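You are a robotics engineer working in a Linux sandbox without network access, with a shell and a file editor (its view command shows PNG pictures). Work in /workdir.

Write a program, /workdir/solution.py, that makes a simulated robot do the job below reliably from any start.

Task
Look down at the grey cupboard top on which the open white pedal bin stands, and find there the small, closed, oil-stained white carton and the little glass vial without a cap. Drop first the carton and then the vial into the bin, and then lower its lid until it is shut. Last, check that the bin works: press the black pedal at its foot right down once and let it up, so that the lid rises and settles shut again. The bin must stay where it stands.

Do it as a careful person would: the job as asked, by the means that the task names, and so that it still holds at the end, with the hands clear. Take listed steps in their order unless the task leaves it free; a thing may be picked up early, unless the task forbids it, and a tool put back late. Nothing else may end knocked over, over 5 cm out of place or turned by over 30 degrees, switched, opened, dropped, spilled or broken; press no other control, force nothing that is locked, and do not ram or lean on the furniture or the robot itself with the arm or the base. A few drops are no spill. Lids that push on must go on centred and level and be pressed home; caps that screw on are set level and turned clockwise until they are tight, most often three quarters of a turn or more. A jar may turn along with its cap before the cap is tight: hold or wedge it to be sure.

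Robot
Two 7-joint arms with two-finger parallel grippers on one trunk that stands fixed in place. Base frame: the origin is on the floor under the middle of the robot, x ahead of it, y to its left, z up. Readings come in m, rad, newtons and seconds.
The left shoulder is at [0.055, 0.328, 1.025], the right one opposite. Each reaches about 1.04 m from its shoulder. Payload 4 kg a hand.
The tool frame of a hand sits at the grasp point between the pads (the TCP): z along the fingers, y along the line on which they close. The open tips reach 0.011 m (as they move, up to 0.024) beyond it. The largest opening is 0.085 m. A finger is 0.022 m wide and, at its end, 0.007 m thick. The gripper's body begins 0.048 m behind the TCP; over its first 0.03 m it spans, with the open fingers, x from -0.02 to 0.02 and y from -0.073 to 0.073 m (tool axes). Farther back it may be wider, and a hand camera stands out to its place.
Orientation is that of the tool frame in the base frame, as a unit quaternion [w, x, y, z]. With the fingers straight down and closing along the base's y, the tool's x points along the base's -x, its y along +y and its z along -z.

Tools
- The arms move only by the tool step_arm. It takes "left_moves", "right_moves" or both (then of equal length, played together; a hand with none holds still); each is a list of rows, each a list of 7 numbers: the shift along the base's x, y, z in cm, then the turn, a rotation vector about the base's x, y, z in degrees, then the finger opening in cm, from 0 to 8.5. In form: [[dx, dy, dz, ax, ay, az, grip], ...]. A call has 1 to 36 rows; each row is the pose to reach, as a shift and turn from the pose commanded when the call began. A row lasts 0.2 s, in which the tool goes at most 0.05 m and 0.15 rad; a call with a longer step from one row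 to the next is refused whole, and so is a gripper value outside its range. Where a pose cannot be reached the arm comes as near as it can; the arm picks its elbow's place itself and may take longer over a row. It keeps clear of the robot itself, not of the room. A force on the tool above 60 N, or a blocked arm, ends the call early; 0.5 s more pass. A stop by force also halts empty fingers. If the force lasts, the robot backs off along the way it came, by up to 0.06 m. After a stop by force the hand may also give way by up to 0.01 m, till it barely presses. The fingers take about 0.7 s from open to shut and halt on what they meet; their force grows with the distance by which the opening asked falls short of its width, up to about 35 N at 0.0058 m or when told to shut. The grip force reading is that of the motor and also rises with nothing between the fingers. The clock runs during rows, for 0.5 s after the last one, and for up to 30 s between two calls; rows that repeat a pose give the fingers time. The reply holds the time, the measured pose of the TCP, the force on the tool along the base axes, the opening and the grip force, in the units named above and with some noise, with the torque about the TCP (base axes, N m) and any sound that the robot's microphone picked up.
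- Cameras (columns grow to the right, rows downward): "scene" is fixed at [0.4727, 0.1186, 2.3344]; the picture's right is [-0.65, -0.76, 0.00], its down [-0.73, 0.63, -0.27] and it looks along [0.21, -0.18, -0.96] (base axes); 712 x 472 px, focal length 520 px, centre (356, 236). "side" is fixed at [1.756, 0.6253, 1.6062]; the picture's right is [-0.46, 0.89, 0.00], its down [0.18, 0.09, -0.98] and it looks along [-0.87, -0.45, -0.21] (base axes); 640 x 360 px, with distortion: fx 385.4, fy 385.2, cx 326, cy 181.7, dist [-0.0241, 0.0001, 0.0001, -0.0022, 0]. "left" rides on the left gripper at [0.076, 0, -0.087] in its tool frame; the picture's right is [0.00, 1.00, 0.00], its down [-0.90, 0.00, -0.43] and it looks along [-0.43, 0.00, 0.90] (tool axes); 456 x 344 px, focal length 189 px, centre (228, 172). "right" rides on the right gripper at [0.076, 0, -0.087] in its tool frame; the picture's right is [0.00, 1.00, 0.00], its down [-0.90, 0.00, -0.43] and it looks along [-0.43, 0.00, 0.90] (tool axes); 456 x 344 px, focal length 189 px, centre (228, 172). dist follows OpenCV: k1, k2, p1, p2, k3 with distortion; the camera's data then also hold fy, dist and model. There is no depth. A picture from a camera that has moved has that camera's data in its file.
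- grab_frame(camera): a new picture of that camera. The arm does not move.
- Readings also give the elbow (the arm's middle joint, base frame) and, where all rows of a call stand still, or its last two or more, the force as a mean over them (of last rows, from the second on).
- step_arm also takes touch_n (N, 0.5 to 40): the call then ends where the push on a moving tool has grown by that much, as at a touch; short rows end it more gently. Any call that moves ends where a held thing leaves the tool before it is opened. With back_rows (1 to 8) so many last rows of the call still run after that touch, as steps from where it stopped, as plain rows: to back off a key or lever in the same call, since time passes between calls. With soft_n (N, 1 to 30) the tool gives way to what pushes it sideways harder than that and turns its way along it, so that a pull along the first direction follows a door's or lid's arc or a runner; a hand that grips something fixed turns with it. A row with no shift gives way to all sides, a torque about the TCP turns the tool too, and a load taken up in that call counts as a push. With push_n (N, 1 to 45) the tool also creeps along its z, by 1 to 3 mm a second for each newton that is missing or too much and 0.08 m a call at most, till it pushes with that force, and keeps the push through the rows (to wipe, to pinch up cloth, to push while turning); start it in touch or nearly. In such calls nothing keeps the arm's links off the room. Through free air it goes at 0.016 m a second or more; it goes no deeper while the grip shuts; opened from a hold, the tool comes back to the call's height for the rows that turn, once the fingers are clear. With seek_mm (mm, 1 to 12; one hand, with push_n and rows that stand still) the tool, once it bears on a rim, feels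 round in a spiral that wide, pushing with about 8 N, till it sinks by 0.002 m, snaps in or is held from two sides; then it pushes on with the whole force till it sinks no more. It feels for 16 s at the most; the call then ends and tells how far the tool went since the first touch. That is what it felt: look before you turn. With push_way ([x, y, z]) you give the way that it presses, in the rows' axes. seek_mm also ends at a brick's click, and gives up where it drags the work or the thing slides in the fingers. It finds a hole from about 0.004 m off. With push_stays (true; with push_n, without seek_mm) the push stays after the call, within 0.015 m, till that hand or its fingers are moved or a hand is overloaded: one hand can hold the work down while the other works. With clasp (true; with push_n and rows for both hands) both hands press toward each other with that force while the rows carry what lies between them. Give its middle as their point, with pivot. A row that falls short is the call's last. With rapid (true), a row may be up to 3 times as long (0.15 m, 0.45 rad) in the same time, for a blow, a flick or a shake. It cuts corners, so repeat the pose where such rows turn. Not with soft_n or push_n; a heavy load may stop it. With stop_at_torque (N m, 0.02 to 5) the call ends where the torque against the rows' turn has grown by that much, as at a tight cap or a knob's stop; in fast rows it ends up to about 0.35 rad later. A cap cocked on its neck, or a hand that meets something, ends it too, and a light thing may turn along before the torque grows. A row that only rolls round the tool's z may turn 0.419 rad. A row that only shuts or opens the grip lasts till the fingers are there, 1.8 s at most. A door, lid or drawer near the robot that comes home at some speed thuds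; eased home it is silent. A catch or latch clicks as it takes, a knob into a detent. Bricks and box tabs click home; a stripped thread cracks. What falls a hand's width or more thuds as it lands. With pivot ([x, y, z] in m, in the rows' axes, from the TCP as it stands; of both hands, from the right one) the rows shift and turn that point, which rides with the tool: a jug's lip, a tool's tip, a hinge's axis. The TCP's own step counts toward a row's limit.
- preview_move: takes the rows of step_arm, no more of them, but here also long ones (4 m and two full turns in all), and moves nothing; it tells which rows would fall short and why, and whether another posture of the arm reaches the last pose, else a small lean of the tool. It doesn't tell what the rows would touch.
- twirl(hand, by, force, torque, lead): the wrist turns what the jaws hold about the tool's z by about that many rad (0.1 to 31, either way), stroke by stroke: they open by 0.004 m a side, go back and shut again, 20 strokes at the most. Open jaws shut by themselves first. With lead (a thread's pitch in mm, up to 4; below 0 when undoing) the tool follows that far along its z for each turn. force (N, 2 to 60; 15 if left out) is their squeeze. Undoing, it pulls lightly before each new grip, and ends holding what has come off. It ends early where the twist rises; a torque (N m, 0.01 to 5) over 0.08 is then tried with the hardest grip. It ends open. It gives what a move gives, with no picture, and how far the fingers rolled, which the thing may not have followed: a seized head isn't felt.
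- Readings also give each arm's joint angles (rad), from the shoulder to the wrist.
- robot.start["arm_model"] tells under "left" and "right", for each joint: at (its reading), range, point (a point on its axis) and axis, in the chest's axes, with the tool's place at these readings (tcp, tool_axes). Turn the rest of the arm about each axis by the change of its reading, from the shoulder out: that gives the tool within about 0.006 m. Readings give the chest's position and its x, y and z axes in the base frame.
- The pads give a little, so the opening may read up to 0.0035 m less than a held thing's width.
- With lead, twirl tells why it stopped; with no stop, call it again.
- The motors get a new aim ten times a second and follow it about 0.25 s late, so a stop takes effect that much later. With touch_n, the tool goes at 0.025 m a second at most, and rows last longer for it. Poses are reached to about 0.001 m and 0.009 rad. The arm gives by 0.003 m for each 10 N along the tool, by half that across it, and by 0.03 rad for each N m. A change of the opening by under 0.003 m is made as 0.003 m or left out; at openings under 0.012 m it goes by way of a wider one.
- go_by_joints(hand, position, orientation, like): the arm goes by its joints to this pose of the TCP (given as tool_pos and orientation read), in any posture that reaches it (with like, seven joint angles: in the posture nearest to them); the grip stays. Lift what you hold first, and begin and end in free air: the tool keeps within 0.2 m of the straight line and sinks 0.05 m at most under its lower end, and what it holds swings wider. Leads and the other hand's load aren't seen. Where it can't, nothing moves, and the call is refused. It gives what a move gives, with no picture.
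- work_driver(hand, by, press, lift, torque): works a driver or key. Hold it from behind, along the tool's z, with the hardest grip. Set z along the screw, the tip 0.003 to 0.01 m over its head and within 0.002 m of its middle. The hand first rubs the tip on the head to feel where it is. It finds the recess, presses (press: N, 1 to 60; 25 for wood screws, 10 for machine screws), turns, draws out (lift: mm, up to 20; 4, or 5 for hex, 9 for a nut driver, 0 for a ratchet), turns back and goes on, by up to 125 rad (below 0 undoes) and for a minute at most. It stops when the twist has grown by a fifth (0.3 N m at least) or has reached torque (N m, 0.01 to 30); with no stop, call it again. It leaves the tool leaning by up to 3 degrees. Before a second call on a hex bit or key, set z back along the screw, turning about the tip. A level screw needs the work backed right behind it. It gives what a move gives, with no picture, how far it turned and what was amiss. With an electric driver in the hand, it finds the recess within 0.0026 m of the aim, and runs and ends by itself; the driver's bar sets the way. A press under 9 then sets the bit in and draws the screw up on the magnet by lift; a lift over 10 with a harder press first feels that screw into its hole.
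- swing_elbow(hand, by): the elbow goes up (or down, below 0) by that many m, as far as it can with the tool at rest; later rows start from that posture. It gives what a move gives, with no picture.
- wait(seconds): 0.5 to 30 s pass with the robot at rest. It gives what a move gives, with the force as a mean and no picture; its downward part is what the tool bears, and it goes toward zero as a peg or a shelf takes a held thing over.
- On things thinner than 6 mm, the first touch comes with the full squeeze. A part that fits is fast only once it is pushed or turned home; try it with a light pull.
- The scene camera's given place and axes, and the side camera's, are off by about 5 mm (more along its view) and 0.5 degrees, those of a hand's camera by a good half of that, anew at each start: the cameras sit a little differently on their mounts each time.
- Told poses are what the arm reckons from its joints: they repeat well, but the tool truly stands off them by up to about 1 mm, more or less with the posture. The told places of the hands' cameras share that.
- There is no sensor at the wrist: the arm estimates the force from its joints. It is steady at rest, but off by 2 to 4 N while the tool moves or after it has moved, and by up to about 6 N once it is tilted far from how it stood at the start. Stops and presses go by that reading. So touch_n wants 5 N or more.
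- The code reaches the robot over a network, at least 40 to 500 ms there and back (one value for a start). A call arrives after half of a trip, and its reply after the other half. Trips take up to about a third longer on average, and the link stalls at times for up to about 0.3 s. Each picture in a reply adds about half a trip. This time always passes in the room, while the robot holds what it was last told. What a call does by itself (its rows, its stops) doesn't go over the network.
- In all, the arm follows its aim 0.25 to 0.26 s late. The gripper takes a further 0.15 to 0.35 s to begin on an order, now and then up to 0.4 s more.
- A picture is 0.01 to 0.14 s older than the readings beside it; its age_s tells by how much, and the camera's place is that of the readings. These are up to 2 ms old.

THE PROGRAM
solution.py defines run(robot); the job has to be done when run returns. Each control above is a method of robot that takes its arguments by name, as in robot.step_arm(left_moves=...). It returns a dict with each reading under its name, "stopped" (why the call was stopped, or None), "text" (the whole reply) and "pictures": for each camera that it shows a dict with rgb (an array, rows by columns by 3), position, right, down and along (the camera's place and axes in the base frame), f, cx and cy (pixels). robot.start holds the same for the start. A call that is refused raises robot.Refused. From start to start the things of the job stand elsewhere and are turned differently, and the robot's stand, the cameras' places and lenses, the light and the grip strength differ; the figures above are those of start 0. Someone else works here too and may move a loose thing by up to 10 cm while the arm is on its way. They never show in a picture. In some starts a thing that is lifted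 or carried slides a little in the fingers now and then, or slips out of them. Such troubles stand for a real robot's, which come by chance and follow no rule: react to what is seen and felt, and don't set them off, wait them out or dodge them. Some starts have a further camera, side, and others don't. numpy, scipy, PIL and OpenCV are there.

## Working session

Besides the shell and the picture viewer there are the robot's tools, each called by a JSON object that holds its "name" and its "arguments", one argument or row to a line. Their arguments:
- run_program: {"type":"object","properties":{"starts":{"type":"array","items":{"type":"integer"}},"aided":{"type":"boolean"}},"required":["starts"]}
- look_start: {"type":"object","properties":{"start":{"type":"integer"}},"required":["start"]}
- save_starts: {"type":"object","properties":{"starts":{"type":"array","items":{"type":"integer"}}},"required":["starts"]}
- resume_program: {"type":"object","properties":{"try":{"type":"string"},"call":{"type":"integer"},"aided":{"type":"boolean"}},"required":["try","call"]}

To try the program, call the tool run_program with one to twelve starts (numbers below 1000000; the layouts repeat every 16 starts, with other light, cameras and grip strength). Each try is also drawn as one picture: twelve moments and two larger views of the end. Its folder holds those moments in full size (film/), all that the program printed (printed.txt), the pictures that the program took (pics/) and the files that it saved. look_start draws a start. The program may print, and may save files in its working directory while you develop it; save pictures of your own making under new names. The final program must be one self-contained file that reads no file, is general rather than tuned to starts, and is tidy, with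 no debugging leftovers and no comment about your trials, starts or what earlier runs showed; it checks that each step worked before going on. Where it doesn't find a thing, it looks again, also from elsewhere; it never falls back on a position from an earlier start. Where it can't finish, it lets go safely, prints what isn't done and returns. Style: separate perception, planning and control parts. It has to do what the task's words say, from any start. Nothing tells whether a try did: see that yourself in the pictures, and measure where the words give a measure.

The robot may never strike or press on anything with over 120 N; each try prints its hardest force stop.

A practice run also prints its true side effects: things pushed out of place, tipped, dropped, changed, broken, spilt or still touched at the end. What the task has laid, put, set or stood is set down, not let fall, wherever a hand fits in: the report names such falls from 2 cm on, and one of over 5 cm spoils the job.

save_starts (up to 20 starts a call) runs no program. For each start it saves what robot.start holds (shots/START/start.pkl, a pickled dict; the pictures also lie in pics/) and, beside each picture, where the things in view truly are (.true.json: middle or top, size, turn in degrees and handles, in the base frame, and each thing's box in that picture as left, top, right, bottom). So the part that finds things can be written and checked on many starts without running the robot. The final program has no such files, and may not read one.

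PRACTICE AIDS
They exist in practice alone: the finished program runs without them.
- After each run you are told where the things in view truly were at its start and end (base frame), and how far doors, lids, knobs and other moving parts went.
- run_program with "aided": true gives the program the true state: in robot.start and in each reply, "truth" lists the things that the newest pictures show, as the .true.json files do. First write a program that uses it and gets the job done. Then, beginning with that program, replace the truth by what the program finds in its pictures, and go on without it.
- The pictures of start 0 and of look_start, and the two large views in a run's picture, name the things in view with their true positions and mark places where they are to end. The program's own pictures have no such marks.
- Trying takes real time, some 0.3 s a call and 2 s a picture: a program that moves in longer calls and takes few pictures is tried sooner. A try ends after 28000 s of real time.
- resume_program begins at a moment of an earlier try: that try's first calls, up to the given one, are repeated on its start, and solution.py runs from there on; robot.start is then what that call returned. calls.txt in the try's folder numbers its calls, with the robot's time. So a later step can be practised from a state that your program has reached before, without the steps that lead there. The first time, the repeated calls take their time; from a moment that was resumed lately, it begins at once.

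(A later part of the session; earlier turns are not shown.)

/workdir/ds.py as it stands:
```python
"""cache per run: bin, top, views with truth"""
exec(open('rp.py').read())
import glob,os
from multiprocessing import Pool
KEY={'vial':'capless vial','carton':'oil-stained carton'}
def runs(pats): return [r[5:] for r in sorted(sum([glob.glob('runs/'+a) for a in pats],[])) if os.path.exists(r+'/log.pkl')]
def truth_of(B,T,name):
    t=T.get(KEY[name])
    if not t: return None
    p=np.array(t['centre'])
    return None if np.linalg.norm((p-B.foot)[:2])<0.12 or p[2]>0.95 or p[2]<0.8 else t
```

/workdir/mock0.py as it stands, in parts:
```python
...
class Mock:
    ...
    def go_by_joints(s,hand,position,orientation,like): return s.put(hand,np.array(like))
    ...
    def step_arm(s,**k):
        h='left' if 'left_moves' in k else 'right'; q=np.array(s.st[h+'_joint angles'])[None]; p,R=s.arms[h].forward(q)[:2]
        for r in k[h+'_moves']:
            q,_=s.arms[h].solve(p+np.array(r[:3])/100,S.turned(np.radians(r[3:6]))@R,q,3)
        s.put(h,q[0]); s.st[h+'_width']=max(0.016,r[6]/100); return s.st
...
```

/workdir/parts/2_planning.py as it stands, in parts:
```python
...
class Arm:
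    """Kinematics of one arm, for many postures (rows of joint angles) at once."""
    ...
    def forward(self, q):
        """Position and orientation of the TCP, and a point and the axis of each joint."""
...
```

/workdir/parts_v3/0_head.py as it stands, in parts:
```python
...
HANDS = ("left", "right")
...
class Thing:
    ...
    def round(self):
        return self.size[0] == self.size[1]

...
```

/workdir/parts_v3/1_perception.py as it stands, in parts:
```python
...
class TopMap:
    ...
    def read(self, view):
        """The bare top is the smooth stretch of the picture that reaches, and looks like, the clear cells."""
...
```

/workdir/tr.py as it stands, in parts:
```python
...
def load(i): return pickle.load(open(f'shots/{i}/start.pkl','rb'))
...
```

```bash
cd /workdir; cat parts/4_job.py; cat lay.py
```

```text
# ---------------------------------------------------------------- the job

LIKELY, SURE, STILL_THERE = 0.4, 0.5, 0.15      # scores of a thing: worth a look, found, found where expected


def times_among(thing, others):
    return sum(np.linalg.norm(thing.foot - other.foot) < 0.015 for other in others)


class Job:
    def __init__(self, robot):
        self.body = Body(robot)
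        self.rng = np.random.default_rng(0)
        self.bin = self.top = None
        self.overviews = []
        self.parked = {}        # the balls of each arm in its parking place
        self.at_work = None     # the hand that is away from there

    # ------------------------------------------------------------ getting about

    def room(self, hand, **changes):
        other = HANDS[1 - HANDS.index(hand)]
        return Room(self.bin, self.top, self.parked.get(other) or self.body.balls(other), **changes)

    def options(self, hand, plans, rooms):
        return feasible(self.body.arms[hand], hand, self.body.posture(hand), plans, rooms)

    def begin(self, plans):
        """Bring an open hand to the first pose of the best plan that it can get to; return that plan, or None."""
        for plan in sorted(plans, key=lambda plan: plan.cost)[:12]:
            hand = plan.hand
            if self.at_work not in (None, hand):
                self.park(self.at_work)
            route = joint_route(self.body.arms[hand], self.room(hand), self.body.posture(hand), plan.first, self.rng)
            if route is None:
                continue
            self.at_work = hand
            stopped = self.body.travel(hand, route, plan.poses[0])
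            if not stopped:
                self.body.set_fingers(hand, FULL_OPENING)
                return plan
            if stopped != REFUSED:
                raise Trouble(f"the {hand} arm was stopped on its way ({stopped})")
        return None

    def begin_work(self, what, make_plans):
        """Begin the best plan of either hand, for the bin where it is then seen to stand."""
        for _ in range(3):
            for clutter_height in CLUTTER_HEIGHTS:
                plan = self.begin([plan for hand in HANDS
                                   for plan in make_plans(hand, self.room(hand, clutter_height=clutter_height))])
                if plan:
                    break
            else:
                raise Trouble(f"there is no free way to the {what}")
            if not has_moved(self.body.fixed_views(), self.bin):
                return plan
            self.survey()
        raise Trouble("the bin does not stay in place")

    def park(self, hand):
        if not self.begin(self.options(hand, park_plans(self.body.arms[hand]), [self.room(hand)])):
            raise Trouble(f"there is no free way back for the {hand} arm")
        self.parked[hand], self.at_work = self.body.balls(hand), None

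    def clear_hands(self):
        if self.at_work:
            self.park(self.at_work)

    def look(self, target, distances, slants, hands=HANDS):
        """A hand camera's view of a point, from one of the distances and slants (degrees), or None."""
        plan = self.begin([plan for hand in hands for plan in self.options(
            hand, look_plans(self.body.arms[hand], self.bin, target, distances, np.array(slants) * DEG),
            [self.room(hand)])])
        return plan and self.body.view(plan.hand)

    # ------------------------------------------------------------ the bin and the cupboard top

    def survey(self):
        """Find the bin, measure it from near, set the cameras right and map the top."""
        body, lid = self.body, self.bin.lid if self.bin else LID_OPEN
        self.bin = find_bin([body.view(hand) for hand in HANDS] + body.fixed_views(), lid)
        self.clear_hands()
        for hand in HANDS:
            if hand not in self.parked:
                self.park(hand)
        for slants in ((50, 60), (40, 30), (25, 60)):
            self.overviews = self.views_round_bin("left", 1, slants) + self.views_round_bin("right", -1, slants)
            self.clear_hands()
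            fixed = body.fixed_views()
            if self.overviews:
                self.bin, score = fit_bin(self.overviews, self.bin, 0.001)
                if score > 0.27:
                    break
            self.bin = find_bin(self.overviews + fixed, lid)
        else:
            raise Trouble("the bin was not found")
        offsets = [fixed_camera_offset(view, self.bin) for view in fixed]
        for camera, offset in zip(body.fixed_cameras, offsets):
            body.camera_offsets[camera] += offset
        self.top = TopMap(self.bin, [fixed[0].shifted(offsets[0])] + self.overviews)

    def views_round_bin(self, hand, side, slants):
        """Views of the bin and of the top on one side of it, by which the hand's camera is also set right."""
        body, foot = self.body, self.bin.foot
        sights = [(body.view(hand), body.pose(hand))]
        for aim in ((foot + 0.19 * UP, (0.46, 0.5, 0.42), slants),
                    (foot + 0.28 * level(azimuth_of(foot) + side * np.pi / 2), (0.5, 0.56), (20, 30, 40))):
            view = self.look(*aim, [hand])
            if view:
                sights.append((view, body.pose(hand)))
        offset = hand_camera_offset(sights)
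        body.camera_offsets[hand] += offset
        return [view.shifted(rot @ offset) for view, (_, rot) in sights[1:]]

    def shows_in_bin(self, name):
        view = self.look(self.bin.foot + 0.03 * UP, (0.5, 0.55), (5, 12, 20))
        return bool(view) and lies_in_bin(view, self.bin, name)

    def measure_lid(self):
        """Take over the lid's angle from the fixed cameras, or else from a hand's."""
        angle = lid_angle(self.body.fixed_views(), self.bin)
        if angle is None:
            view = self.look(self.bin.mouth, (0.45, 0.5), (45, 35))
            angle = view and lid_angle([view], self.bin)
        if angle is None:
            raise Trouble("the lid cannot be seen")
        self.bin = replace(self.bin, lid=angle)

    # ------------------------------------------------------------ the carton and the vial

    def dispose(self, name):
        """Drop a thing into the bin, taking it up anew where it is moved, missed or lost."""
        thing, fell_at_bin, misses = None, False, []
        for _ in range(12):
            thing = self.locate(name, thing, [missed for missed in misses if times_among(missed, misses) > 2])
            if thing is None:
                if fell_at_bin or self.shows_in_bin(name):
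                    return
                raise Trouble(f"the {name} was not found")
            plan = self.begin_work(name, lambda hand, room: self.pick_plans(hand, room, thing))
            grip = self.close_in(plan, thing, trusted=times_among(thing, misses) > 0)
            if not (grip and self.take_hold(plan, thing, grip)):
                self.body.move(plan.hand, plan.poses[:1])
                misses.append(thing)
                continue
            thuds = self.body.thuds
            released, fell_at_bin = self.carry(plan, grip)
            if fell_at_bin and (self.shows_in_bin(name) or released and self.body.thuds > thuds):
                return
        raise Trouble(f"the {name} could not be brought into the bin")

    def locate(self, name, last, phantoms):
        """The thing as a hand's camera shows it from near, or None: likely places first, then the whole top."""
        views = [self.body.view("scene")] + ([] if last else self.overviews)
        likely = [entry for view in views for entry in find_things(name, self.top, self.top.read(view), LIKELY)]
        first = ([last] if last else []) + [thing for thing, _ in sorted(likely, key=lambda entry: -entry[1])[:4]]
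        for slants, sure in (((15, 30, 45), SURE), ((35, 45, 20), LIKELY)):
            spots, visited = [thing.foot for thing in first] + self.top.spots(), []
            while spots and len(visited) < 20:
                spot = spots.pop(0)
                if any(np.linalg.norm(spot - other) < 0.05 for other in visited):
                    continue
                visited.append(spot)
                view = self.look(spot + 0.02 * UP, (0.28, 0.35, 0.45), slants)
                reading = view and self.top.read(view)
                found = find_things(name, self.top, reading, LIKELY) if view else []
                found = [entry for entry in found if not times_among(entry[0], phantoms)]
                if found and found[0][1] >= sure and np.linalg.norm(found[0][0].foot - spot) < 0.08:
                    self.top.renew(reading, found[0][0])
                    return found[0][0]
                spots = [thing.foot for thing, _ in found[:2]] + spots
                first = [thing for thing, score in found if score >= SURE] + first
        return None

    def pick_plans(self, hand, room, thing):
        """Ways to pick a thing up and carry it; where none is easy, also ways to drag the carton to a better place."""
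        arm, plans = self.body.arms[hand], []
        for grip in grips_for(thing):
            narrow = replace(room, opening=grip.opening)
            rooms = [room] + [replace(narrow, touches=("top",))] * 2
            grips = self.options(hand, grip_plans(arm, self.bin, thing, grip), rooms)
            plans += with_carry(arm, narrow, thing, grips[:40])
            if any(plan.cost < 3.5 for plan in plans):
                return plans
        if thing.size == CARTON_SIZE:
            plans += self.options(hand, drag_plans(arm, self.top, thing), [room] + [replace(room, opening=0)] * 3)
        return plans

    def close_in(self, plan, thing, trusted):
        """Come near the thing, keeping it in view; return the pose at which to take hold of it, or None.

        A thing is trusted where it has been found twice in the same place: it need not be made out again.
        """
        body, hand, grip = self.body, plan.hand, plan.poses[2]
        for distance in (HOVER, NEAR):
            if distance < HOVER and body.move(hand, [backed_off(grip, distance)]):
                return None
            found = find_things(thing.name, self.top, self.top.read(body.view(hand)), STILL_THERE)
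            seen = [other for other, _ in found if np.linalg.norm(other.foot - thing.foot) < 0.12]
            if seen and stands_as(thing, seen[0]):
                grip = following(plan.poses[2], thing, seen[0])
            elif not trusted:
                return None
        return grip

    def take_hold(self, plan, thing, grip):
        """Grip the thing, or drag it where that is the plan; tell whether it is held."""
        body, hand = self.body, plan.hand
        body.set_fingers(hand, plan.opening)
        body.move(hand, [backed_off(grip, NEAR - 0.015), grip], touch_n=10)
        if np.linalg.norm(body.pose(hand)[0] - grip[0]) > 0.006:
            return False
        if plan.opening == 0:
            body.drag(hand, plan.poses[4][0] - plan.poses[3][0])
        elif body.squeeze(hand, thing):
            return True
        body.set_fingers(hand, plan.opening)
        return False

    def carry(self, plan, grip):
        """Take the gripped thing into the bin's mouth and let go.

        Tell whether it was held all the way, and whether it left the hand over the bin.
        """
        body, hand = self.body, plan.hand
        way = plan.poses[3:]
        for leg, pose in enumerate(way):
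            stopped = body.move(hand, [pose])
            held = body.grips(hand)
            if stopped or not held:
                break
        off_centre = np.linalg.norm((body.pose(hand)[0] - self.bin.mouth)[:2])
        if held and off_centre > 0.04:
            body.move(hand, way[:leg][::-1] + [raised(grip, 0.03)])
            body.move(hand, [grip], touch_n=8)
            body.set_fingers(hand, plan.opening)
            body.move(hand, plan.poses[:1])
            return False, False
        body.set_fingers(hand, plan.opening)
        body.move(hand, [way[min(leg, 2)]])
        body.wait(1 if held else 4)
        return held, off_centre < BIN_RADIUS + 0.02

    # ------------------------------------------------------------ the lid and the pedal

    def shut_lid(self):
        body = self.body
        for _ in range(3):
            plan = self.begin_work("lid", lambda hand, room: self.options(hand, lid_plans(self.bin), lid_rooms(room)))
            body.set_fingers(plan.hand, FORK_OPENING)
            for legs, pace in FORK_PACES:
                if body.move(plan.hand, plan.poses[legs], pace):
                    body.move(plan.hand, [backed_off(body.pose(plan.hand), 0.09)])
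                    break
            self.bin = replace(self.bin, lid=lid_angle(body.fixed_views(), self.bin) or 0.0)
            self.clear_hands()
            self.measure_lid()
            if self.bin.lid == 0:
                return
        raise Trouble("the lid stays open")

    def try_pedal(self):
        """Press the pedal once; a second time only where the first missed it and the lid did not stir."""
        body = self.body
        for _ in range(2):
            plan = self.begin_work(
                "pedal", lambda hand, room: self.options(hand, pedal_plans(self.bin), pedal_rooms(room)))
            hand, (away, over) = plan.hand, plan.poses[:2]
            body.set_fingers(hand, 0.0)
            bottomed, lid = False, 0.0
            if not body.move(hand, [over], touch_n=12):
                depth, bottomed = body.press_pedal(hand)
                lid = lid_angle(body.fixed_views(), self.bin)
                body.release_pedal(hand, depth)
            body.move(hand, [away])
            self.clear_hands()
            if bottomed or lid != 0:
                break
            self.survey()
        if not bottomed:
            raise Trouble("the pedal was not felt to go right down")
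        if lid == 0:
            raise Trouble("the lid did not rise")
        self.measure_lid()
        if self.bin.lid != 0:
            self.shut_lid()
            raise Trouble("the lid did not settle shut by itself")


def run(robot):
    job = Job(robot)
    steps = {"find the bin": job.survey,
             "drop the carton into it": lambda: job.dispose("carton"),
             "drop the vial into it": lambda: job.dispose("vial"),
             "lower its lid": job.shut_lid,
             "check its pedal": job.try_pedal,
             "clear the hands": job.clear_hands}
    try:
        for name, step in list(steps.items()):
            step()
            del steps[name]
        print("The job is done.")
    except Trouble as trouble:
        print(f"Stopped, as {trouble}. Not done: {', '.join(steps)}.")
        with suppress(Trouble):
            job.clear_hands()
exec(open('ds.py').read())
import time,collections,types
L=pickle.load(open('L.pkl','rb'))
def job_of(l):
    foot,heading,tv,parked,state,st=L[l]
    job=Job(types.SimpleNamespace(start=st)); job.bin=Bin(foot,heading); top=TopMap.__new__(TopMap); vars(top).update(tv); top.bin=job.bin
    job.top=top; job.parked=dict(parked); job.body.state=state; return job
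```

```bash
cd /workdir; ls runs | tail -20; ls runs/038_start205; cat runs/038_start205/printed.txt | head -50; grep -n "refused\|Refused" runs/038_start205/calls.txt | head; tail -40 runs/038_start205/calls.txt | cut -c1-330
```

```text
030_start208
030_start209
030_start210
030_start211
031_start210
032_start210
033_start210
034_start210
035_start205
035_start210
036_start210
037_start210
038_start205
038_start210
038_start224
038_start225
038_start229
038_start231
038_start235
038_start239
calls.txt
film
film.png
log.pkl
pics
printed.txt
solution.py
bin 0.712 0.280 0.860 135.9; #28 carton 0.663 0.693 172 0.73(6); #32 c l 2.6 o74 t36 l0; near 0.79 0.84 ; grip 19N; [49 thud, thud] #58 vial 0.676 -0.049 0 0.73(6); #61 v l 1.6 o52 t24 l0; near 0.80 0.83 ; grip 36N; [72 thud]   refused go_by_joints it found no way there; nothing moved
  refused go_by_joints it found no way there; nothing moved
  refused go_by_joints it found no way there; nothing moved
  refused go_by_joints it found no way there; nothing moved
  refused go_by_joints it found no way there; nothing moved
  refused go_by_joints it found no way there; nothing moved
  refused go_by_joints it found no way there; nothing moved
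  refused go_by_joints it found no way there; nothing moved
  refused go_by_joints it found no way there; nothing moved
  refused go_by_joints it found no way there; nothing moved
  refused go_by_joints it found no way there; nothing moved
  refused go_by_joints it found no way there; nothing moved
  refused go_by_joints it found no way there; nothing moved
  refused go_by_joints it found no way there; nothing moved
  refused go_by_joints it found no way there; nothing moved
  refused go_by_joints it found no way there; nothing moved
  refused go_by_joints it found no way there; nothing moved
  refused go_by_joints it found no way there; nothing moved
  refused go_by_joints it found no way there; nothing moved
  refused go_by_joints it found no way there; nothing moved
  refused go_by_joints it found no way there; nothing moved
  refused go_by_joints it found no way there; nothing moved
  refused go_by_joints it found no way there; nothing moved
  refused go_by_joints it found no way there; nothing moved
Stopped, as there is no free way to the lid. Not done: lower its lid, check its pedal, clear the hands.
42 97.6 s step_arm
43 98.8 s step_arm
44 100.3 s step_arm
45 101.9 s step_arm
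46 104.6 s step_arm
47 108.2 s step_arm
48 109.3 s step_arm
49 110.9 s step_arm
50 112.0 s step_arm
51 113.6 s wait
52 116.8 s go_by_joints
53 118.4 s step_arm
54 118.4 s grab_frame
55 118.5 s grab_frame
56 131.3 s go_by_joints
57 133.3 s go_by_joints
58 133.4 s grab_frame
59 160.0 s go_by_joints
60 160.1 s grab_frame
61 160.2 s grab_frame
62 160.4 s grab_frame
63 162.4 s step_arm
64 162.4 s grab_frame
65 164.6 s step_arm
66 167.7 s step_arm
67 169.6 s step_arm
68 171.2 s step_arm
69 173.9 s step_arm
70 177.2 s step_arm
71 178.4 s step_arm
72 180.2 s step_arm
73 181.3 s step_arm
74 182.8 s wait
75 185.8 s go_by_joints
76 187.8 s step_arm
77 187.8 s grab_frame
78 200.8 s go_by_joints
79 203.0 s go_by_joints
80 227.3 s go_by_joints
81 229.2 s go_by_joints
```

```bash
cd /workdir; cat ds.py | head -30; cat > t48.py <<'E'
exec(open('ds.py').read())
st,log=pickle.load(open('runs/038_start205/log.pkl','rb'))
arm=Arm(st['arm_model']['left'],np.array(st['chest position']))
print(arm.low,arm.high)
cur=None
for i,(n,k,x) in enumerate(log):
    if x and 'left_joint angles' in x: 
        cur=x
    if i>72 and n=='go_by_joints':
        q=np.array(cur['left_joint angles'])
        print(i+1,k['hand'],np.round(k['position'],3),np.round(k['like'],2),'REF' if x is None else 'ok %s'%np.round(x[k['hand']+'_joint angles'],2), 'from',np.round(q,2) if x is None else '',np.round(cur['left_tool_pos'],3) if x is None else '')
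E
python3 t48.py
```

```text
"""cache per run: bin, top, views with truth"""
exec(open('rp.py').read())
import glob,os
from multiprocessing import Pool
KEY={'vial':'capless vial','carton':'oil-stained carton'}
def runs(pats): return [r[5:] for r in sorted(sum([glob.glob('runs/'+a) for a in pats],[])) if os.path.exists(r+'/log.pkl')]
def truth_of(B,T,name):
    t=T.get(KEY[name])
    if not t: return None
    p=np.array(t['centre'])
    return None if np.linalg.norm((p-B.foot)[:2])<0.12 or p[2]>0.95 or p[2]<0.8 else t
[-3.054 -2.199 -3.054  0.035 -3.054 -2.042 -3.054] [3.054 2.199 3.054 2.531 3.054 2.042 3.054]
75 left [0.575 0.29  1.269] [ 0.74  0.31  1.11  0.98 -0.43  1.58  0.26] ok [ 0.74  0.3   1.09  1.   -0.41  1.57  0.26] from  
78 left [0.556 0.26  1.254] [1.01 0.49 1.09 0.9  0.09 1.68 0.  ] ok [ 1.    0.48  1.06  0.9   0.11  1.68 -0.02] from  
79 left [0.52  0.18  1.328] [ 1.28  0.68  1.09  0.82  0.59  1.78 -0.25] ok [ 1.28  0.66  1.07  0.83  0.61  1.78 -0.26] from  
80 left [0.675 0.033 1.338] [ 1.08  0.95  0.55  0.81  1.49  1.5  -1.63] REF from [ 1.28  0.66  1.07  0.83  0.61  1.78 -0.26] [0.52  0.18  1.328]
81 left [0.675 0.033 1.338] [ 1.12  0.97  0.71  0.82  1.36  1.44 -1.62] REF from [ 1.28  0.66  1.07  0.83  0.61  1.78 -0.26] [0.52  0.18  1.328]
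82 left [0.675 0.033 1.338] [ 1.22  1.05  1.07  0.82  1.06  1.3  -1.56] REF from [ 1.28  0.66  1.07  0.83  0.61  1.78 -0.26] [0.52  0.18  1.328]
83 left [0.666 0.028 1.294] [ 1.1   0.97  0.52  0.91  1.5   1.54 -1.74] REF from [ 1.28  0.66  1.07  0.83  0.61  1.78 -0.26] [0.52  0.18  1.328]
84 left [0.666 0.028 1.294] [ 0.92  0.94  0.04  0.89  1.85  1.74 -1.72] REF from [ 1.28  0.66  1.07  0.83  0.61  1.78 -0.26] [0.52  0.18  1.328]
85 left [0.675 0.033 1.338] [ 1.08  0.95  0.55  0.81  1.49  1.5  -1.63] REF from [ 1.28  0.66  1.07  0.83  0.61  1.78 -0.26] [0.52  0.18  1.328]
86 left [0.666 0.028 1.294] [ 0.87  0.95 -0.08  0.89  1.94  1.79 -1.7 ] REF from [ 1.28  0.66  1.07  0.83  0.61  1.78 -0.26] [0.52  0.18  1.328]
87 left [0.675 0.033 1.338] [ 0.91  0.92  0.07  0.8   1.85  1.68 -1.61] REF from [ 1.28  0.66  1.07  0.83  0.61  1.78 -0.26] [0.52  0.18  1.328]
88 left [0.666 0.028 1.294] [ 1.1   0.97  0.52  0.91  1.5   1.54 -1.74] REF from [ 1.28  0.66  1.07  0.83  0.61  1.78 -0.26] [0.52  0.18  1.328]
89 left [0.666 0.028 1.294] [ 1.18  1.01  0.76  0.91  1.31  1.44 -1.72] REF from [ 1.28  0.66  1.07  0.83  0.61  1.78 -0.26] [0.52  0.18  1.328]
90 left [0.666 0.028 1.294] [ 1.1   0.97  0.52  0.91  1.5   1.54 -1.74] REF from [ 1.28  0.66  1.07  0.83  0.61  1.78 -0.26] [0.52  0.18  1.328]
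91 left [0.666 0.028 1.294] [ 0.87  0.95 -0.08  0.89  1.94  1.79  1.44] REF from [ 1.28  0.66  1.07  0.83  0.61  1.78 -0.26] [0.52  0.18  1.328]
92 left [0.675 0.033 1.338] [ 1.08  0.95  0.55  0.81  1.49  1.5  -1.63] REF from [ 1.28  0.66  1.07  0.83  0.61  1.78 -0.26] [0.52  0.18  1.328]
93 left [0.675 0.033 1.338] [ 1.12  0.97  0.71  0.82  1.36  1.44 -1.62] REF from [ 1.28  0.66  1.07  0.83  0.61  1.78 -0.26] [0.52  0.18  1.328]
94 left [0.675 0.033 1.338] [ 1.22  1.05  1.07  0.82  1.06  1.3  -1.56] REF from [ 1.28  0.66  1.07  0.83  0.61  1.78 -0.26] [0.52  0.18  1.328]
95 left [0.666 0.028 1.294] [ 1.1   0.97  0.52  0.91  1.5   1.54 -1.74] REF from [ 1.28  0.66  1.07  0.83  0.61  1.78 -0.26] [0.52  0.18  1.328]
96 left [0.675 0.033 1.338] [ 1.26  1.14  1.35  0.83  0.79  1.2  -1.48] REF from [ 1.28  0.66  1.07  0.83  0.61  1.78 -0.26] [0.52  0.18  1.328]
97 left [0.666 0.028 1.294] [ 0.92  0.94  0.04  0.89  1.85  1.74 -1.72] REF from [ 1.28  0.66  1.07  0.83  0.61  1.78 -0.26] [0.52  0.18  1.328]
98 left [0.675 0.033 1.338] [ 1.08  0.95  0.55  0.81  1.49  1.5  -1.63] REF from [ 1.28  0.66  1.07  0.83  0.61  1.78 -0.26] [0.52  0.18  1.328]
99 left [0.666 0.028 1.294] [ 0.87  0.95 -0.08  0.89  1.94  1.79 -1.7 ] REF from [ 1.28  0.66  1.07  0.83  0.61  1.78 -0.26] [0.52  0.18  1.328]
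100 left [0.675 0.033 1.338] [ 0.91  0.92  0.07  0.8   1.85  1.68 -1.61] REF from [ 1.28  0.66  1.07  0.83  0.61  1.78 -0.26] [0.52  0.18  1.328]
101 left [0.666 0.028 1.294] [ 1.1   0.97  0.52  0.91  1.5   1.54 -1.74] REF from [ 1.28  0.66  1.07  0.83  0.61  1.78 -0.26] [0.52  0.18  1.328]
102 left [0.666 0.028 1.294] [ 1.18  1.01  0.76  0.91  1.31  1.44 -1.72] REF from [ 1.28  0.66  1.07  0.83  0.61  1.78 -0.26] [0.52  0.18  1.328]
103 left [0.666 0.028 1.294] [ 1.1   0.97  0.52  0.91  1.5   1.54 -1.74] REF from [ 1.28  0.66  1.07  0.83  0.61  1.78 -0.26] [0.52  0.18  1.328]
104 left [0.481 0.412 1.319] [ 0.88  0.23  0.91  0.99  0.44  1.74 -0.24] ok [ 0.87  0.23  0.89  0.99  0.45  1.74 -0.25] from  
105 left [0.349 0.536 1.325] [ 0.48 -0.2   0.76  1.15  0.27  1.7  -0.21] ok [ 0.51 -0.22  0.77  1.16  0.28  1.7  -0.23] from  
```

```bash
cd /workdir; cat > t49.py <<'E'
exec(open('ds.py').read())
st,log=pickle.load(open('runs/038_start205/log.pkl','rb'))
arm=Arm(st['arm_model']['left'],np.array(st['chest position']))
q0=np.array(log[78][2]['left_joint angles'])
print(log[78][2]['text'])
for i in (79,82,90):
    k=log[i][1]; print(k)
    q=np.array([q0,k['like']])
    at,rot,pts,ax=arm.forward(q)
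    print(np.round(at,3)); print(np.round(rot[1],2)); print(np.round(pts[:,[1,3,5]],3))
    qs=q0+np.linspace(0,1,9)[:,None]*(q[1]-q0)
    print(np.round(arm.forward(qs)[0],3))
# all refused go_by_joints in all logs
import glob
for r in sorted(glob.glob('runs/*/log.pkl')):
    try: s,l=pickle.load(open(r,'rb'))
    except Exception as e: continue
    n=[(i+1,k['hand'],np.round(k['position'],2).tolist()) for i,(nm,k,x) in enumerate(l) if x is None and nm=='go_by_joints']
    if n: print(r,len(n),n[:3])
E
python3 t49.py
```

```text
clock: 203.0
left_tool_pos: [0.5204, 0.18, 1.3285]
left_orientation: [-0.491, 0.831, 0.035, 0.257]
left_contact_force: [-0.8, -0.2, 0.6]
left_wrist_torque: [-0.09, 0.18, -0.36]
left_width: 0.0851
left_grasp_force: 0.2
left_joint angles: [1.281, 0.665, 1.068, 0.826, 0.613, 1.777, -0.26]
left_elbow: [0.1441, 0.079, 1.352]
right_tool_pos: [0.35, -0.5345, 1.3243]
right_orientation: [0.065, 0.931, -0.293, 0.207]
right_contact_force: [0.8, -0.4, 0.5]
right_wrist_torque: [0.11, -0.12, -0.15]
right_width: 0.0851
right_grasp_force: 0.1
right_joint angles: [-1.97, -0.201, -0.909, 1.115, -0.339, 1.73, 0.304]
right_elbow: [0.0871, -0.2449, 1.436]
chest position: [-0.0, -0.0, 1.0248]
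chest axes: [[1.0, 0.0, 0.0], [0.0, 1.0, 0.0], [0.0, 0.0, 1.0]]
{'hand': 'left', 'position': [0.6749310859917169, 0.03281290972895903, 1.3383348425000243], 'orientation': [-0.337891699245446, 0.5389364644890438, 0.19736764557761194, 0.7459374634004012], 'like': [1.0757864002399173, 0.9472437588244482, 0.5504351032405079, 0.813552322527137, 1.4881792594568308, 1.5022237942897811, -1.6302231830898928]}
[[0.52  0.181 1.329]
 [0.675 0.033 1.338]]
[[-0.19  0.72  0.67]
 [-0.29 -0.69  0.66]
 [ 0.94 -0.07  0.34]]
[[[ 0.065  0.332  1.025]
  [ 0.144  0.079  1.353]
  [ 0.399 -0.078  1.448]]

 [[ 0.065  0.333  1.025]
  [ 0.229  0.031  1.268]
  [ 0.467 -0.171  1.233]]]
[[0.52  0.181 1.329]
 [0.539 0.172 1.336]
 [0.557 0.161 1.342]
 [0.577 0.146 1.348]
 [0.597 0.128 1.351]
 [0.616 0.108 1.352]
 [0.636 0.085 1.351]
 [0.656 0.06  1.346]
 [0.675 0.033 1.338]]
{'hand': 'left', 'position': [0.6658652048652337, 0.02789645484720385, 1.2940680200859633], 'orientation': [-0.337891699245446, 0.5389364644890438, 0.19736764557761194, 0.7459374634004012], 'like': [1.097548237790469, 0.9710916389940646, 0.5203608758475994, 0.9076712478959423, 1.5002947650224627, 1.5442804200941878, -1.73938756658272]}
[[0.52  0.181 1.329]
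 [0.666 0.028 1.294]]
[[-0.19  0.72  0.67]
 [-0.29 -0.69  0.66]
 [ 0.94 -0.07  0.34]]
[[[ 0.065  0.332  1.025]
  [ 0.144  0.079  1.353]
  [ 0.399 -0.078  1.448]]

 [[ 0.065  0.332  1.025]
  [ 0.225  0.022  1.26 ]
  [ 0.458 -0.176  1.189]]]
[[0.52  0.181 1.329]
 [0.536 0.172 1.331]
 [0.554 0.161 1.333]
 [0.571 0.146 1.333]
 [0.59  0.128 1.331]
 [0.609 0.107 1.327]
 [0.629 0.083 1.319]
 [0.648 0.056 1.309]
 [0.666 0.028 1.294]]
{'hand': 'left', 'position': [0.6658652048652337, 0.02789645484720385, 1.2940680200859633], 'orientation': [0.7459374634004012, -0.19736764557761194, 0.5389364644890438, 0.337891699245446], 'like': [0.8717847683521033, 0.9475991145931623, -0.08082746329407799, 0.8908924970416321, 1.9449832235890419, 1.7910000943574869, 1.4388689816673264]}
[[0.52  0.181 1.329]
 [0.666 0.028 1.294]]
[[ 0.19 -0.72  0.67]
 [ 0.29  0.69  0.66]
 [-0.94  0.07  0.34]]
[[[ 0.065  0.332  1.025]
  [ 0.144  0.079  1.353]
  [ 0.399 -0.078  1.448]]

 [[ 0.064  0.333  1.025]
  [ 0.284  0.072  1.271]
  [ 0.458 -0.176  1.189]]]
[[0.52  0.181 1.329]
 [0.536 0.173 1.328]
 [0.553 0.161 1.327]
 [0.572 0.146 1.325]
 [0.592 0.126 1.322]
 [0.612 0.104 1.317]
 [0.632 0.079 1.31 ]
 [0.65  0.053 1.302]
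 [0.666 0.028 1.294]]
runs/038_start205/log.pkl 24 [(80, 'left', [0.67, 0.03, 1.34]), (81, 'left', [0.67, 0.03, 1.34]), (82, 'left', [0.67, 0.03, 1.34])]
```

```bash
cd /workdir; cat > solution.py <<'E'
import numpy as np
from scipy.spatial.transform import Rotation
exec(open('/workdir/parts/0_head.py').read()) if False else None
def run(robot):
    s=robot.start
    p0=np.array(s['left_tool_pos']); w,x,y,z=s['left_orientation']; R0=Rotation.from_quat([x,y,z,w])
    q0=np.array(s['left_joint angles'])
    p1=np.array([0.6749310859917169, 0.03281290972895903, 1.3383348425000243]); w,x,y,z=[-0.337891699245446, 0.5389364644890438, 0.19736764557761194, 0.7459374634004012]; R1=Rotation.from_quat([x,y,z,w])
    q1=np.array([1.0757864002399173, 0.9472437588244482, 0.5504351032405079, 0.813552322527137, 1.4881792594568308, 1.5022237942897811, -1.6302231830898928])
    rv=(R1*R0.inv()).as_rotvec()
    print(p0,q0)
    rows=[[*map(float,100*a*(p1-p0)),*map(float,np.degrees(a*rv)),8.5] for a in np.linspace(0,1,13)[1:]]
    try: print(robot.preview_move(left_moves=rows)['text'][:900])
    except robot.Refused as e: print('ref',e)
    for a in (1,0.9,0.75,0.5,0.25):
        x,y,z,w=(Rotation.from_rotvec(a*rv)*R0).as_quat().tolist()
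        for like in (True,False):
            try:
                k=dict(like=(q0+a*(q1-q0)).tolist()) if like else {}
                r=robot.go_by_joints(hand='left',position=(p0+a*(p1-p0)).tolist(),orientation=[w,x,y,z],**k)
                print(a,like,'ok',r['left_joint angles'],r['stopped']); break
            except robot.Refused as e: print(a,like,'ref',e)
        else: continue
        break
    x,y,z,w=R1.as_quat().tolist()
    try:
        r=robot.go_by_joints(hand='left',position=p1.tolist(),orientation=[w,x,y,z],like=q1.tolist()); print('then ok',r['left_joint angles'])
    except robot.Refused as e: print('then ref',e)
E
```

```text
(no output)
```

{"name": "resume_program", "arguments": {
  "try": "038_start205",
  "call": 79
}}

```text
start 205: the program ran to its end; ended at 206 s after 9 calls; force stops 0; side effects: none; picture: runs/039_start205/film.png
truly, at the start (base frame, m): oil-stained carton middle [0.661, 0.691, 0.88], turned -97.0 degrees; capless vial middle [0.674, -0.048, 0.877], turned -162.0 degrees; pedal bin lid middle [0.815, 0.175, 1.334], turned to 94.0 degrees (shut 0.0, open 94.0); pedal middle [0.604, 0.386, 0.899], turned to -0.0 degrees (shut 0.0, open 6.0); spray bottle trigger middle [0.52, -0.628, 1.045], turned to -0.0 degrees (shut 0.0, open 20.0); sponge middle [0.52, -0.518, 0.836]; spray bottle middle [0.52, -0.665, 0.955], turned -90.0 degrees
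truly, at the end (base frame, m): oil-stained carton middle [0.712, 0.298, 0.904], turned -47.0 degrees; capless vial middle [0.78, 0.264, 0.891], turned -102.0 degrees; pedal bin lid middle [0.815, 0.175, 1.334], turned to 94.0 degrees (shut 0.0, open 94.0); pedal middle [0.604, 0.386, 0.899], turned to -0.0 degrees (shut 0.0, open 6.0); spray bottle trigger middle [0.52, -0.628, 1.045], turned to -0.0 degrees (shut 0.0, open 20.0); pedal bin middle [0.71, 0.28, 1.032], turned -135.0 degrees
truly, parts that move: pedal bin lid turns from 0 (shut) to 94 (open) degrees: 94 at the start, 94 to 94 on the way, 94 at the end; pedal turns from 0 (shut) to 6 (open) degrees: -0 at the start, -0 to -0 on the way, -0 at the end; spray bottle trigger turns from 0 (shut) to 20 (open) degrees: -0 at the start, -0 to -0 on the way, -0 at the end; carton lid turns from 0 (shut) to 165 (open) degrees: -0 at the start, -0 to -0 on the way, -0 at the end; sample box lid turns from 0 (shut) to 115 (open) degrees: -0 at the start, -0 to -0 on the way, -0 at the end
[0.5199 0.1801 1.3283] [ 1.281  0.665  1.068  0.826  0.613  1.777 -0.26 ]
every row is in reach
1 True ref it found no way there; nothing moved
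1 False ref it found no way there; nothing moved
0.9 True ref it found no way there; nothing moved
0.9 False ref it found no way there; nothing moved
0.75 True ref it found no way there; nothing moved
0.75 False ref it found no way there; nothing moved
0.5 True ok [1.215, 0.684, 0.637, 0.967, 1.121, 1.564, -1.028] None
then ref it found no way there; nothing moved
```

View /workdir/runs/039_start205/film.png

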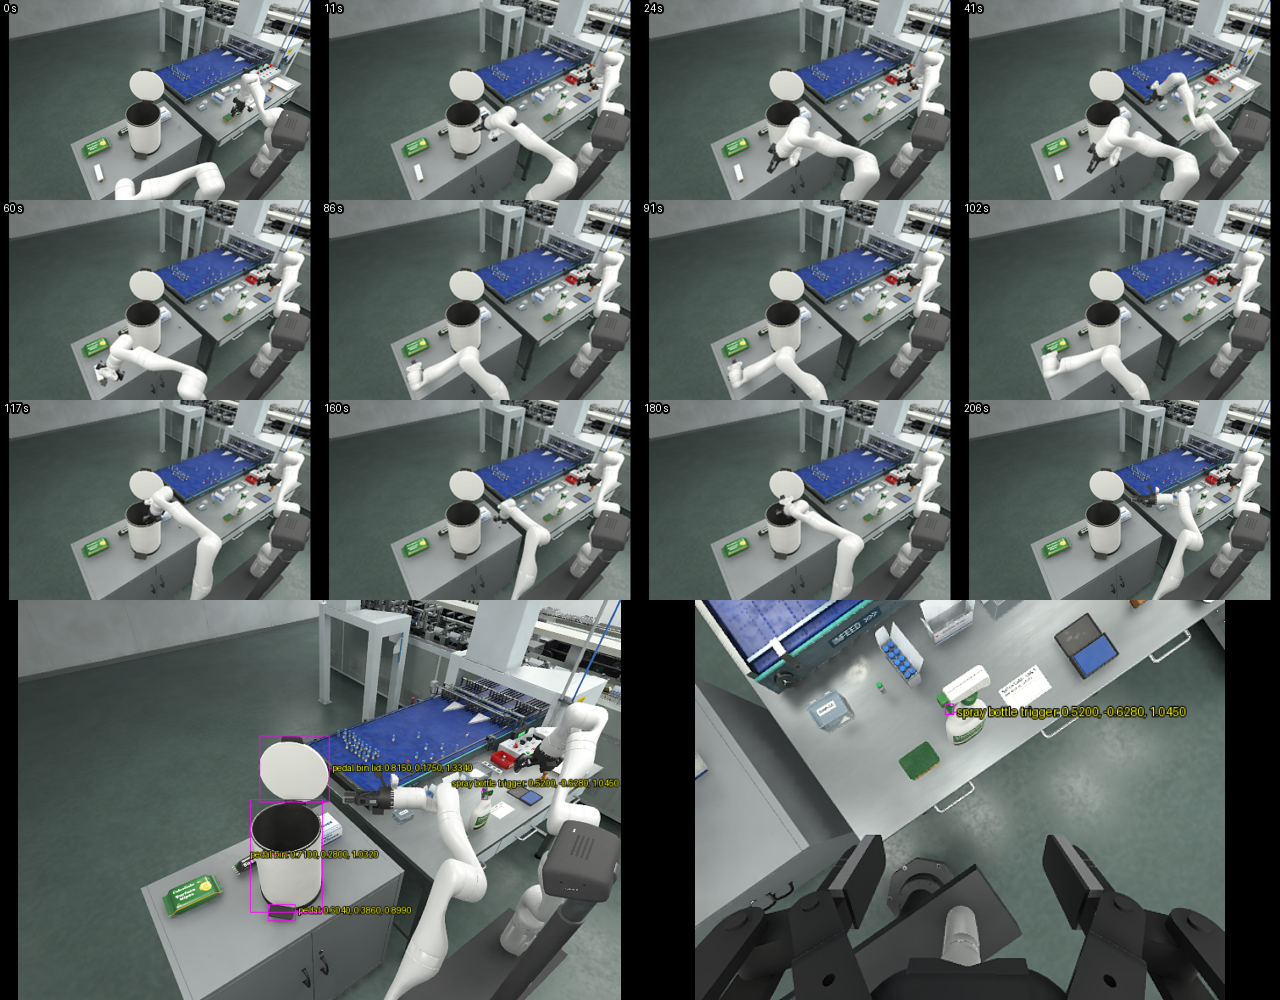

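```bash
cd /workdir; cat > t50.py <<'E'
exec(open('ds.py').read())
import glob
rows=[]
for r in sorted(glob.glob('runs/*/log.pkl')):
    try: s,l=pickle.load(open(r,'rb'))
    except Exception as e: continue
    if 'arm_model' not in s: continue
    arms={h:Arm(s['arm_model'][h],np.array(s['chest position'])) for h in HANDS}
    cur=s
    for i,(nm,k,x) in enumerate(l):
        if nm=='go_by_joints':
            h=k['hand']; q0=np.array(cur[h+'_joint angles']); q1=np.array(k['like'])
            at,rot,pts,_=arms[h].forward(np.array([q0,q1]))
            rows.append((r[5:-8],i+1,x is not None,rot[1][2,2],pts[1,5,2]-at[:,2].min(),pts[1,3,2]-at[:,2].min(),q1[3],rot[0][2,2],np.linalg.norm(at[1]-arms[h].shoulder),pts[0,3,2]-at[:,2].min()))
        if x and 'left_joint angles' in x: cur=x
print(len(rows))
for key,name in ((lambda r:-r[3],'pointing up'),(lambda r:r[4],'wrist low'),(lambda r:r[5],'elbow low'),(lambda r:r[6],'elbow straight')):
    print(name)
    for r in sorted([r for r in rows if r[2]],key=key)[:8]: print(r[:3],np.round(r[3:],3))
print('refused')
for r in [r for r in rows if not r[2]][:12]: print(r[:3],np.round(r[3:],3))
E
python3 t50.py
```

```text
4306
pointing up
('016_start54', 132, True) [ 0.984 -0.19  -0.493  0.195  0.865  1.033 -0.501]
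('015_start43', 101, True) [ 0.935 -0.075 -0.319  0.496  0.592  1.021 -0.333]
('016_start54', 131, True) [ 0.866 -0.003 -0.237  0.527  0.445  1.02  -0.252]
('029_start169', 120, True) [0.803 0.1   0.06  1.378 0.098 0.88  0.039]
('016_start54', 133, True) [ 0.781 -0.242 -0.494  0.343  0.984  1.03  -0.476]
('015_start43', 55, True) [ 0.747 -0.089 -0.403  0.195  0.35   0.973 -0.396]
('015_start43', 102, True) [ 0.631 -0.195 -0.388  0.479  0.933  1.015 -0.356]
('015_start43', 100, True) [ 0.597  0.104 -0.045  0.755  0.09   0.982 -0.068]
wrist low
('016_start54', 133, True) [ 0.781 -0.242 -0.494  0.343  0.984  1.03  -0.476]
('015_start43', 102, True) [ 0.631 -0.195 -0.388  0.479  0.933  1.015 -0.356]
('016_start54', 132, True) [ 0.984 -0.19  -0.493  0.195  0.865  1.033 -0.501]
('029_start169', 121, True) [ 0.497 -0.154 -0.136  1.443  0.803  0.86  -0.13 ]
('015_start43', 56, True) [ 0.458 -0.142 -0.432  0.254  0.748  0.957 -0.438]
('015_start43', 55, True) [ 0.747 -0.089 -0.403  0.195  0.35   0.973 -0.396]
('023_start105', 186, True) [ 0.253 -0.078 -0.125  1.098  0.554  0.914 -0.116]
('015_start43', 101, True) [ 0.935 -0.075 -0.319  0.496  0.592  1.021 -0.333]
elbow low
('016_start54', 133, True) [ 0.781 -0.242 -0.494  0.343  0.984  1.03  -0.476]
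('016_start54', 132, True) [ 0.984 -0.19  -0.493  0.195  0.865  1.033 -0.501]
('015_start43', 56, True) [ 0.458 -0.142 -0.432  0.254  0.748  0.957 -0.438]
('015_start43', 55, True) [ 0.747 -0.089 -0.403  0.195  0.35   0.973 -0.396]
('015_start43', 102, True) [ 0.631 -0.195 -0.388  0.479  0.933  1.015 -0.356]
('015_start43', 101, True) [ 0.935 -0.075 -0.319  0.496  0.592  1.021 -0.333]
('015_start43', 57, True) [ 0.103 -0.032 -0.253  0.313  0.457  0.94  -0.21 ]
('016_start54', 131, True) [ 0.866 -0.003 -0.237  0.527  0.445  1.02  -0.252]
elbow straight
('015_start43', 55, True) [ 0.747 -0.089 -0.403  0.195  0.35   0.973 -0.396]
('016_start54', 132, True) [ 0.984 -0.19  -0.493  0.195  0.865  1.033 -0.501]
('015_start43', 56, True) [ 0.458 -0.142 -0.432  0.254  0.748  0.957 -0.438]
('022_start91', 114, True) [-0.539  0.167  0.135  0.301 -0.451  0.789  0.247]
('015_start43', 57, True) [ 0.103 -0.032 -0.253  0.313  0.457  0.94  -0.21 ]
('022_start91', 80, True) [-0.539  0.167  0.153  0.33  -0.889  0.789  0.261]
('023_start109', 114, True) [-0.954  0.331  0.135  0.334 -0.891  0.623  0.14 ]
('027_start125', 16, True) [-0.792  0.245  0.013  0.336 -0.734  0.728  0.074]
refused
('038_start205', 80, False) [ 0.341 -0.096 -0.061  0.814 -0.384  0.756  0.024]
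('038_start205', 81, False) [ 0.341 -0.096 -0.07   0.817 -0.384  0.756  0.024]
('038_start205', 82, False) [ 0.341 -0.096 -0.1    0.824 -0.384  0.756  0.024]
('038_start205', 83, False) [ 0.341 -0.105 -0.034  0.908 -0.384  0.733  0.058]
('038_start205', 84, False) [ 0.341 -0.105 -0.022  0.895 -0.384  0.733  0.058]
('038_start205', 85, False) [ 0.341 -0.096 -0.061  0.814 -0.384  0.756  0.024]
('038_start205', 86, False) [ 0.341 -0.105 -0.023  0.891 -0.384  0.733  0.058]
('038_start205', 87, False) [ 0.341 -0.096 -0.049  0.801 -0.384  0.756  0.024]
('038_start205', 88, False) [ 0.341 -0.105 -0.034  0.908 -0.384  0.733  0.058]
('038_start205', 89, False) [ 0.341 -0.105 -0.05   0.913 -0.384  0.733  0.058]
('038_start205', 90, False) [ 0.341 -0.105 -0.034  0.908 -0.384  0.733  0.058]
('038_start205', 91, False) [ 0.341 -0.105 -0.023  0.891 -0.384  0.733  0.058]
```

```bash
cd /workdir; cat > solution.py <<'E'
import numpy as np
from scipy.spatial.transform import Rotation
def run(robot):
    s=robot.start
    p0=np.array(s['left_tool_pos']); w,x,y,z=s['left_orientation']; R0=Rotation.from_quat([x,y,z,w])
    q0=np.array(s['left_joint angles'])
    p1=np.array([0.6749310859917169, 0.03281290972895903, 1.3383348425000243]); w,x,y,z=[-0.337891699245446, 0.5389364644890438, 0.19736764557761194, 0.7459374634004012]; R1=Rotation.from_quat([x,y,z,w])
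    q1=np.array([1.0757864002399173, 0.9472437588244482, 0.5504351032405079, 0.813552322527137, 1.4881792594568308, 1.5022237942897811, -1.6302231830898928])
    def go(p,R,q):
        x,y,z,w=R.as_quat().tolist()
        try: return robot.go_by_joints(hand='left',position=p.tolist(),orientation=[w,x,y,z],like=q.tolist())
        except robot.Refused as e: return None
    ax=R1.as_matrix()[:,2]
    for name,d in (('back3',-0.03*ax),('back6',-0.06*ax),('back12',-0.12*ax),('up5',[0,0,.05]),('up12',[0,0,.12]),('down8',[0,0,-.08]),('x-6',[-.06,0,0]),('x-12',[-.12,0,0]),('y-6',[0,-.06,0]),('xy',[-.08,.08,0])):
        r=go(p1+np.array(d),R1,q1)
        print(name,r and r['left_joint angles'])
        if r: print(' back',bool(go(p0,R0,q0)))
    rv=(R1*R0.inv()).as_rotvec()
    rows=[[*map(float,100*a*(p1-p0)),*map(float,np.degrees(a*rv)),8.5] for a in np.linspace(0,1,17)[1:]]
    r=robot.step_arm(left_moves=rows); print(r['stopped'],r['left_joint angles'],r['left_tool_pos'],r['left_contact_force'])
    print('same',bool(go(p1,R1,q1)))
    print('away',bool(go(p0,R0,q0)))
E
```

```text
(no output)
```

{"name": "resume_program", "arguments": {
  "try": "038_start205",
  "call": 79
}}

```text
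start 205: the program ran to its end; ended at 215 s after 13 calls; force stops 0; side effects: none; picture: runs/040_start205/film.png
truly, at the start (base frame, m): oil-stained carton middle [0.661, 0.691, 0.88], turned -97.0 degrees; capless vial middle [0.674, -0.048, 0.877], turned -162.0 degrees; pedal bin lid middle [0.815, 0.175, 1.334], turned to 94.0 degrees (shut 0.0, open 94.0); pedal middle [0.604, 0.386, 0.899], turned to -0.0 degrees (shut 0.0, open 6.0); spray bottle trigger middle [0.52, -0.628, 1.045], turned to -0.0 degrees (shut 0.0, open 20.0); sponge middle [0.52, -0.518, 0.836]; spray bottle middle [0.52, -0.665, 0.955], turned -90.0 degrees
truly, at the end (base frame, m): oil-stained carton middle [0.712, 0.298, 0.904], turned -47.0 degrees; bin top [0.71, 0.28, 0.884], turned -135.0 degrees; capless vial middle [0.78, 0.264, 0.891], turned -102.0 degrees; pedal bin lid middle [0.815, 0.175, 1.334], turned to 94.0 degrees (shut 0.0, open 94.0); pedal middle [0.604, 0.386, 0.899], turned to -0.0 degrees (shut 0.0, open 6.0); spray bottle trigger middle [0.52, -0.628, 1.045], turned to -0.0 degrees (shut 0.0, open 20.0); pedal bin middle [0.71, 0.28, 1.032], turned -135.0 degrees
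truly, parts that move: pedal bin lid turns from 0 (shut) to 94 (open) degrees: 94 at the start, 94 to 94 on the way, 94 at the end; pedal turns from 0 (shut) to 6 (open) degrees: -0 at the start, -0 to -0 on the way, -0 at the end; spray bottle trigger turns from 0 (shut) to 20 (open) degrees: -0 at the start, -0 to -0 on the way, -0 at the end
back3 None
back6 None
back12 None
up5 None
up12 None
down8 None
x-6 None
x-12 None
y-6 None
xy None
None [1.255, 1.134, 1.332, 0.822, 0.803, 1.21, -1.485] [0.676, 0.0332, 1.338] [-1.0, 1.0, -1.1]
same True
away True
```

```bash
cd /workdir; cat > solution.py <<'E'
import numpy as np
from scipy.spatial.transform import Rotation
def run(robot):
    s=robot.start
    p0=np.array(s['left_tool_pos']); w,x,y,z=s['left_orientation']; R0=Rotation.from_quat([x,y,z,w])
    q0=np.array(s['left_joint angles'])
    p1=np.array([0.6749310859917169, 0.03281290972895903, 1.3383348425000243]); w,x,y,z=[-0.337891699245446, 0.5389364644890438, 0.19736764557761194, 0.7459374634004012]; R1=Rotation.from_quat([x,y,z,w])
    q1=np.array([1.0757864002399173, 0.9472437588244482, 0.5504351032405079, 0.813552322527137, 1.4881792594568308, 1.5022237942897811, -1.6302231830898928])
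    def go(p,R,q):
        x,y,z,w=R.as_quat().tolist()
        try: return robot.go_by_joints(hand='left',position=p.tolist(),orientation=[w,x,y,z],like=q.tolist())
        except robot.Refused as e: return None
    ax=R1.as_matrix()[:,2]
    rv=(R1*R0.inv()).as_rotvec()
    rows=[[*map(float,100*a*(p1-p0)),*map(float,np.degrees(a*rv)),8.5] for a in np.linspace(0,1,17)[1:]]
    r=robot.step_arm(left_moves=rows); print(r['stopped'],r['left_joint angles'],r['left_tool_pos'],r['left_contact_force'])
    r=go(p1,R1,q1); print('same',r and r['left_joint angles'])
    for name,d in (('back6',-0.06*ax),('up8',[0,0,.08]),('down8',[0,0,-.08]),('x-6',[-.06,0,0]),('y-6',[0,-.06,0]),('xy',[-.08,.08,0])):
        r=go(p1+np.array(d),R1,q1)
        print(name,r and r['left_joint angles'])
        if r:
            r=go(p1,R1,q1); print(' back',r and r['left_joint angles'])
    for a in (0.9,0.75,0.6,0.5):
        r=go(p0+a*(p1-p0),Rotation.from_rotvec(a*rv)*R0,q0+a*(q1-q0)); print(a,r and r['left_joint angles'])
        r=go(p1,R1,q1); print(' back',r and r['left_joint angles'])
E
```

```text
(no output)
```

{"name": "resume_program", "arguments": {
  "try": "038_start205",
  "call": 79
}}

```text
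start 205: the program ran to its end; ended at 229 s after 21 calls; force stops 0; side effects: none; picture: runs/041_start205/film.png
truly, at the start (base frame, m): oil-stained carton middle [0.661, 0.691, 0.88], turned -97.0 degrees; capless vial middle [0.674, -0.048, 0.877], turned -162.0 degrees; pedal bin lid middle [0.815, 0.175, 1.334], turned to 94.0 degrees (shut 0.0, open 94.0); pedal middle [0.604, 0.386, 0.899], turned to -0.0 degrees (shut 0.0, open 6.0); spray bottle trigger middle [0.52, -0.628, 1.045], turned to -0.0 degrees (shut 0.0, open 20.0); sponge middle [0.52, -0.518, 0.836]; spray bottle middle [0.52, -0.665, 0.955], turned -90.0 degrees
truly, at the end (base frame, m): oil-stained carton middle [0.712, 0.298, 0.904], turned -47.0 degrees; bin top [0.71, 0.28, 0.884], turned -135.0 degrees; capless vial middle [0.78, 0.264, 0.891], turned -102.0 degrees; pedal bin lid middle [0.815, 0.175, 1.334], turned to 94.0 degrees (shut 0.0, open 94.0); pedal middle [0.604, 0.386, 0.899], turned to -0.0 degrees (shut 0.0, open 6.0); spray bottle trigger middle [0.52, -0.628, 1.045], turned to -0.0 degrees (shut 0.0, open 20.0); pedal bin middle [0.71, 0.28, 1.032], turned -135.0 degrees
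truly, parts that move: pedal bin lid turns from 0 (shut) to 94 (open) degrees: 94 at the start, 94 to 94 on the way, 94 at the end; pedal turns from 0 (shut) to 6 (open) degrees: -0 at the start, -0 to -0 on the way, -0 at the end; spray bottle trigger turns from 0 (shut) to 20 (open) degrees: -0 at the start, -0 to -0 on the way, -0 at the end; carton lid turns from 0 (shut) to 165 (open) degrees: -0 at the start, -0 to -0 on the way, -0 at the end
None [1.253, 1.133, 1.33, 0.817, 0.799, 1.213, -1.482] [0.6759, 0.0332, 1.3382] [0.1, 0.1, -0.1]
same [1.08, 0.948, 0.565, 0.813, 1.473, 1.496, -1.628]
back6 [1.162, 0.984, 0.562, 0.799, 1.454, 1.585, -1.621]
 back [1.082, 0.949, 0.572, 0.812, 1.468, 1.494, -1.628]
up8 [1.031, 0.932, 0.572, 0.567, 1.449, 1.468, -1.386]
 back [1.087, 0.953, 0.586, 0.813, 1.459, 1.489, -1.63]
down8 [1.038, 0.995, 0.391, 0.942, 1.583, 1.599, -1.82]
 back [1.079, 0.949, 0.559, 0.806, 1.477, 1.499, -1.625]
x-6 [1.21, 0.848, 0.572, 1.031, 1.497, 1.564, -1.716]
 back [1.08, 0.951, 0.565, 0.81, 1.473, 1.499, -1.628]
y-6 None
xy [1.253, 0.677, 0.613, 1.388, 1.567, 1.525, -1.913]
 back None
0.9 [1.112, 0.874, 0.548, 0.89, 1.431, 1.501, -1.536]
 back [1.082, 0.955, 0.579, 0.808, 1.464, 1.494, -1.625]
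0.75 [1.187, 0.798, 0.644, 0.951, 1.271, 1.478, -1.353]
 back None
0.6 [1.196, 0.717, 0.604, 0.969, 1.201, 1.536, -1.161]
 back None
0.5 [1.213, 0.681, 0.63, 0.97, 1.126, 1.566, -1.025]
 back None
```

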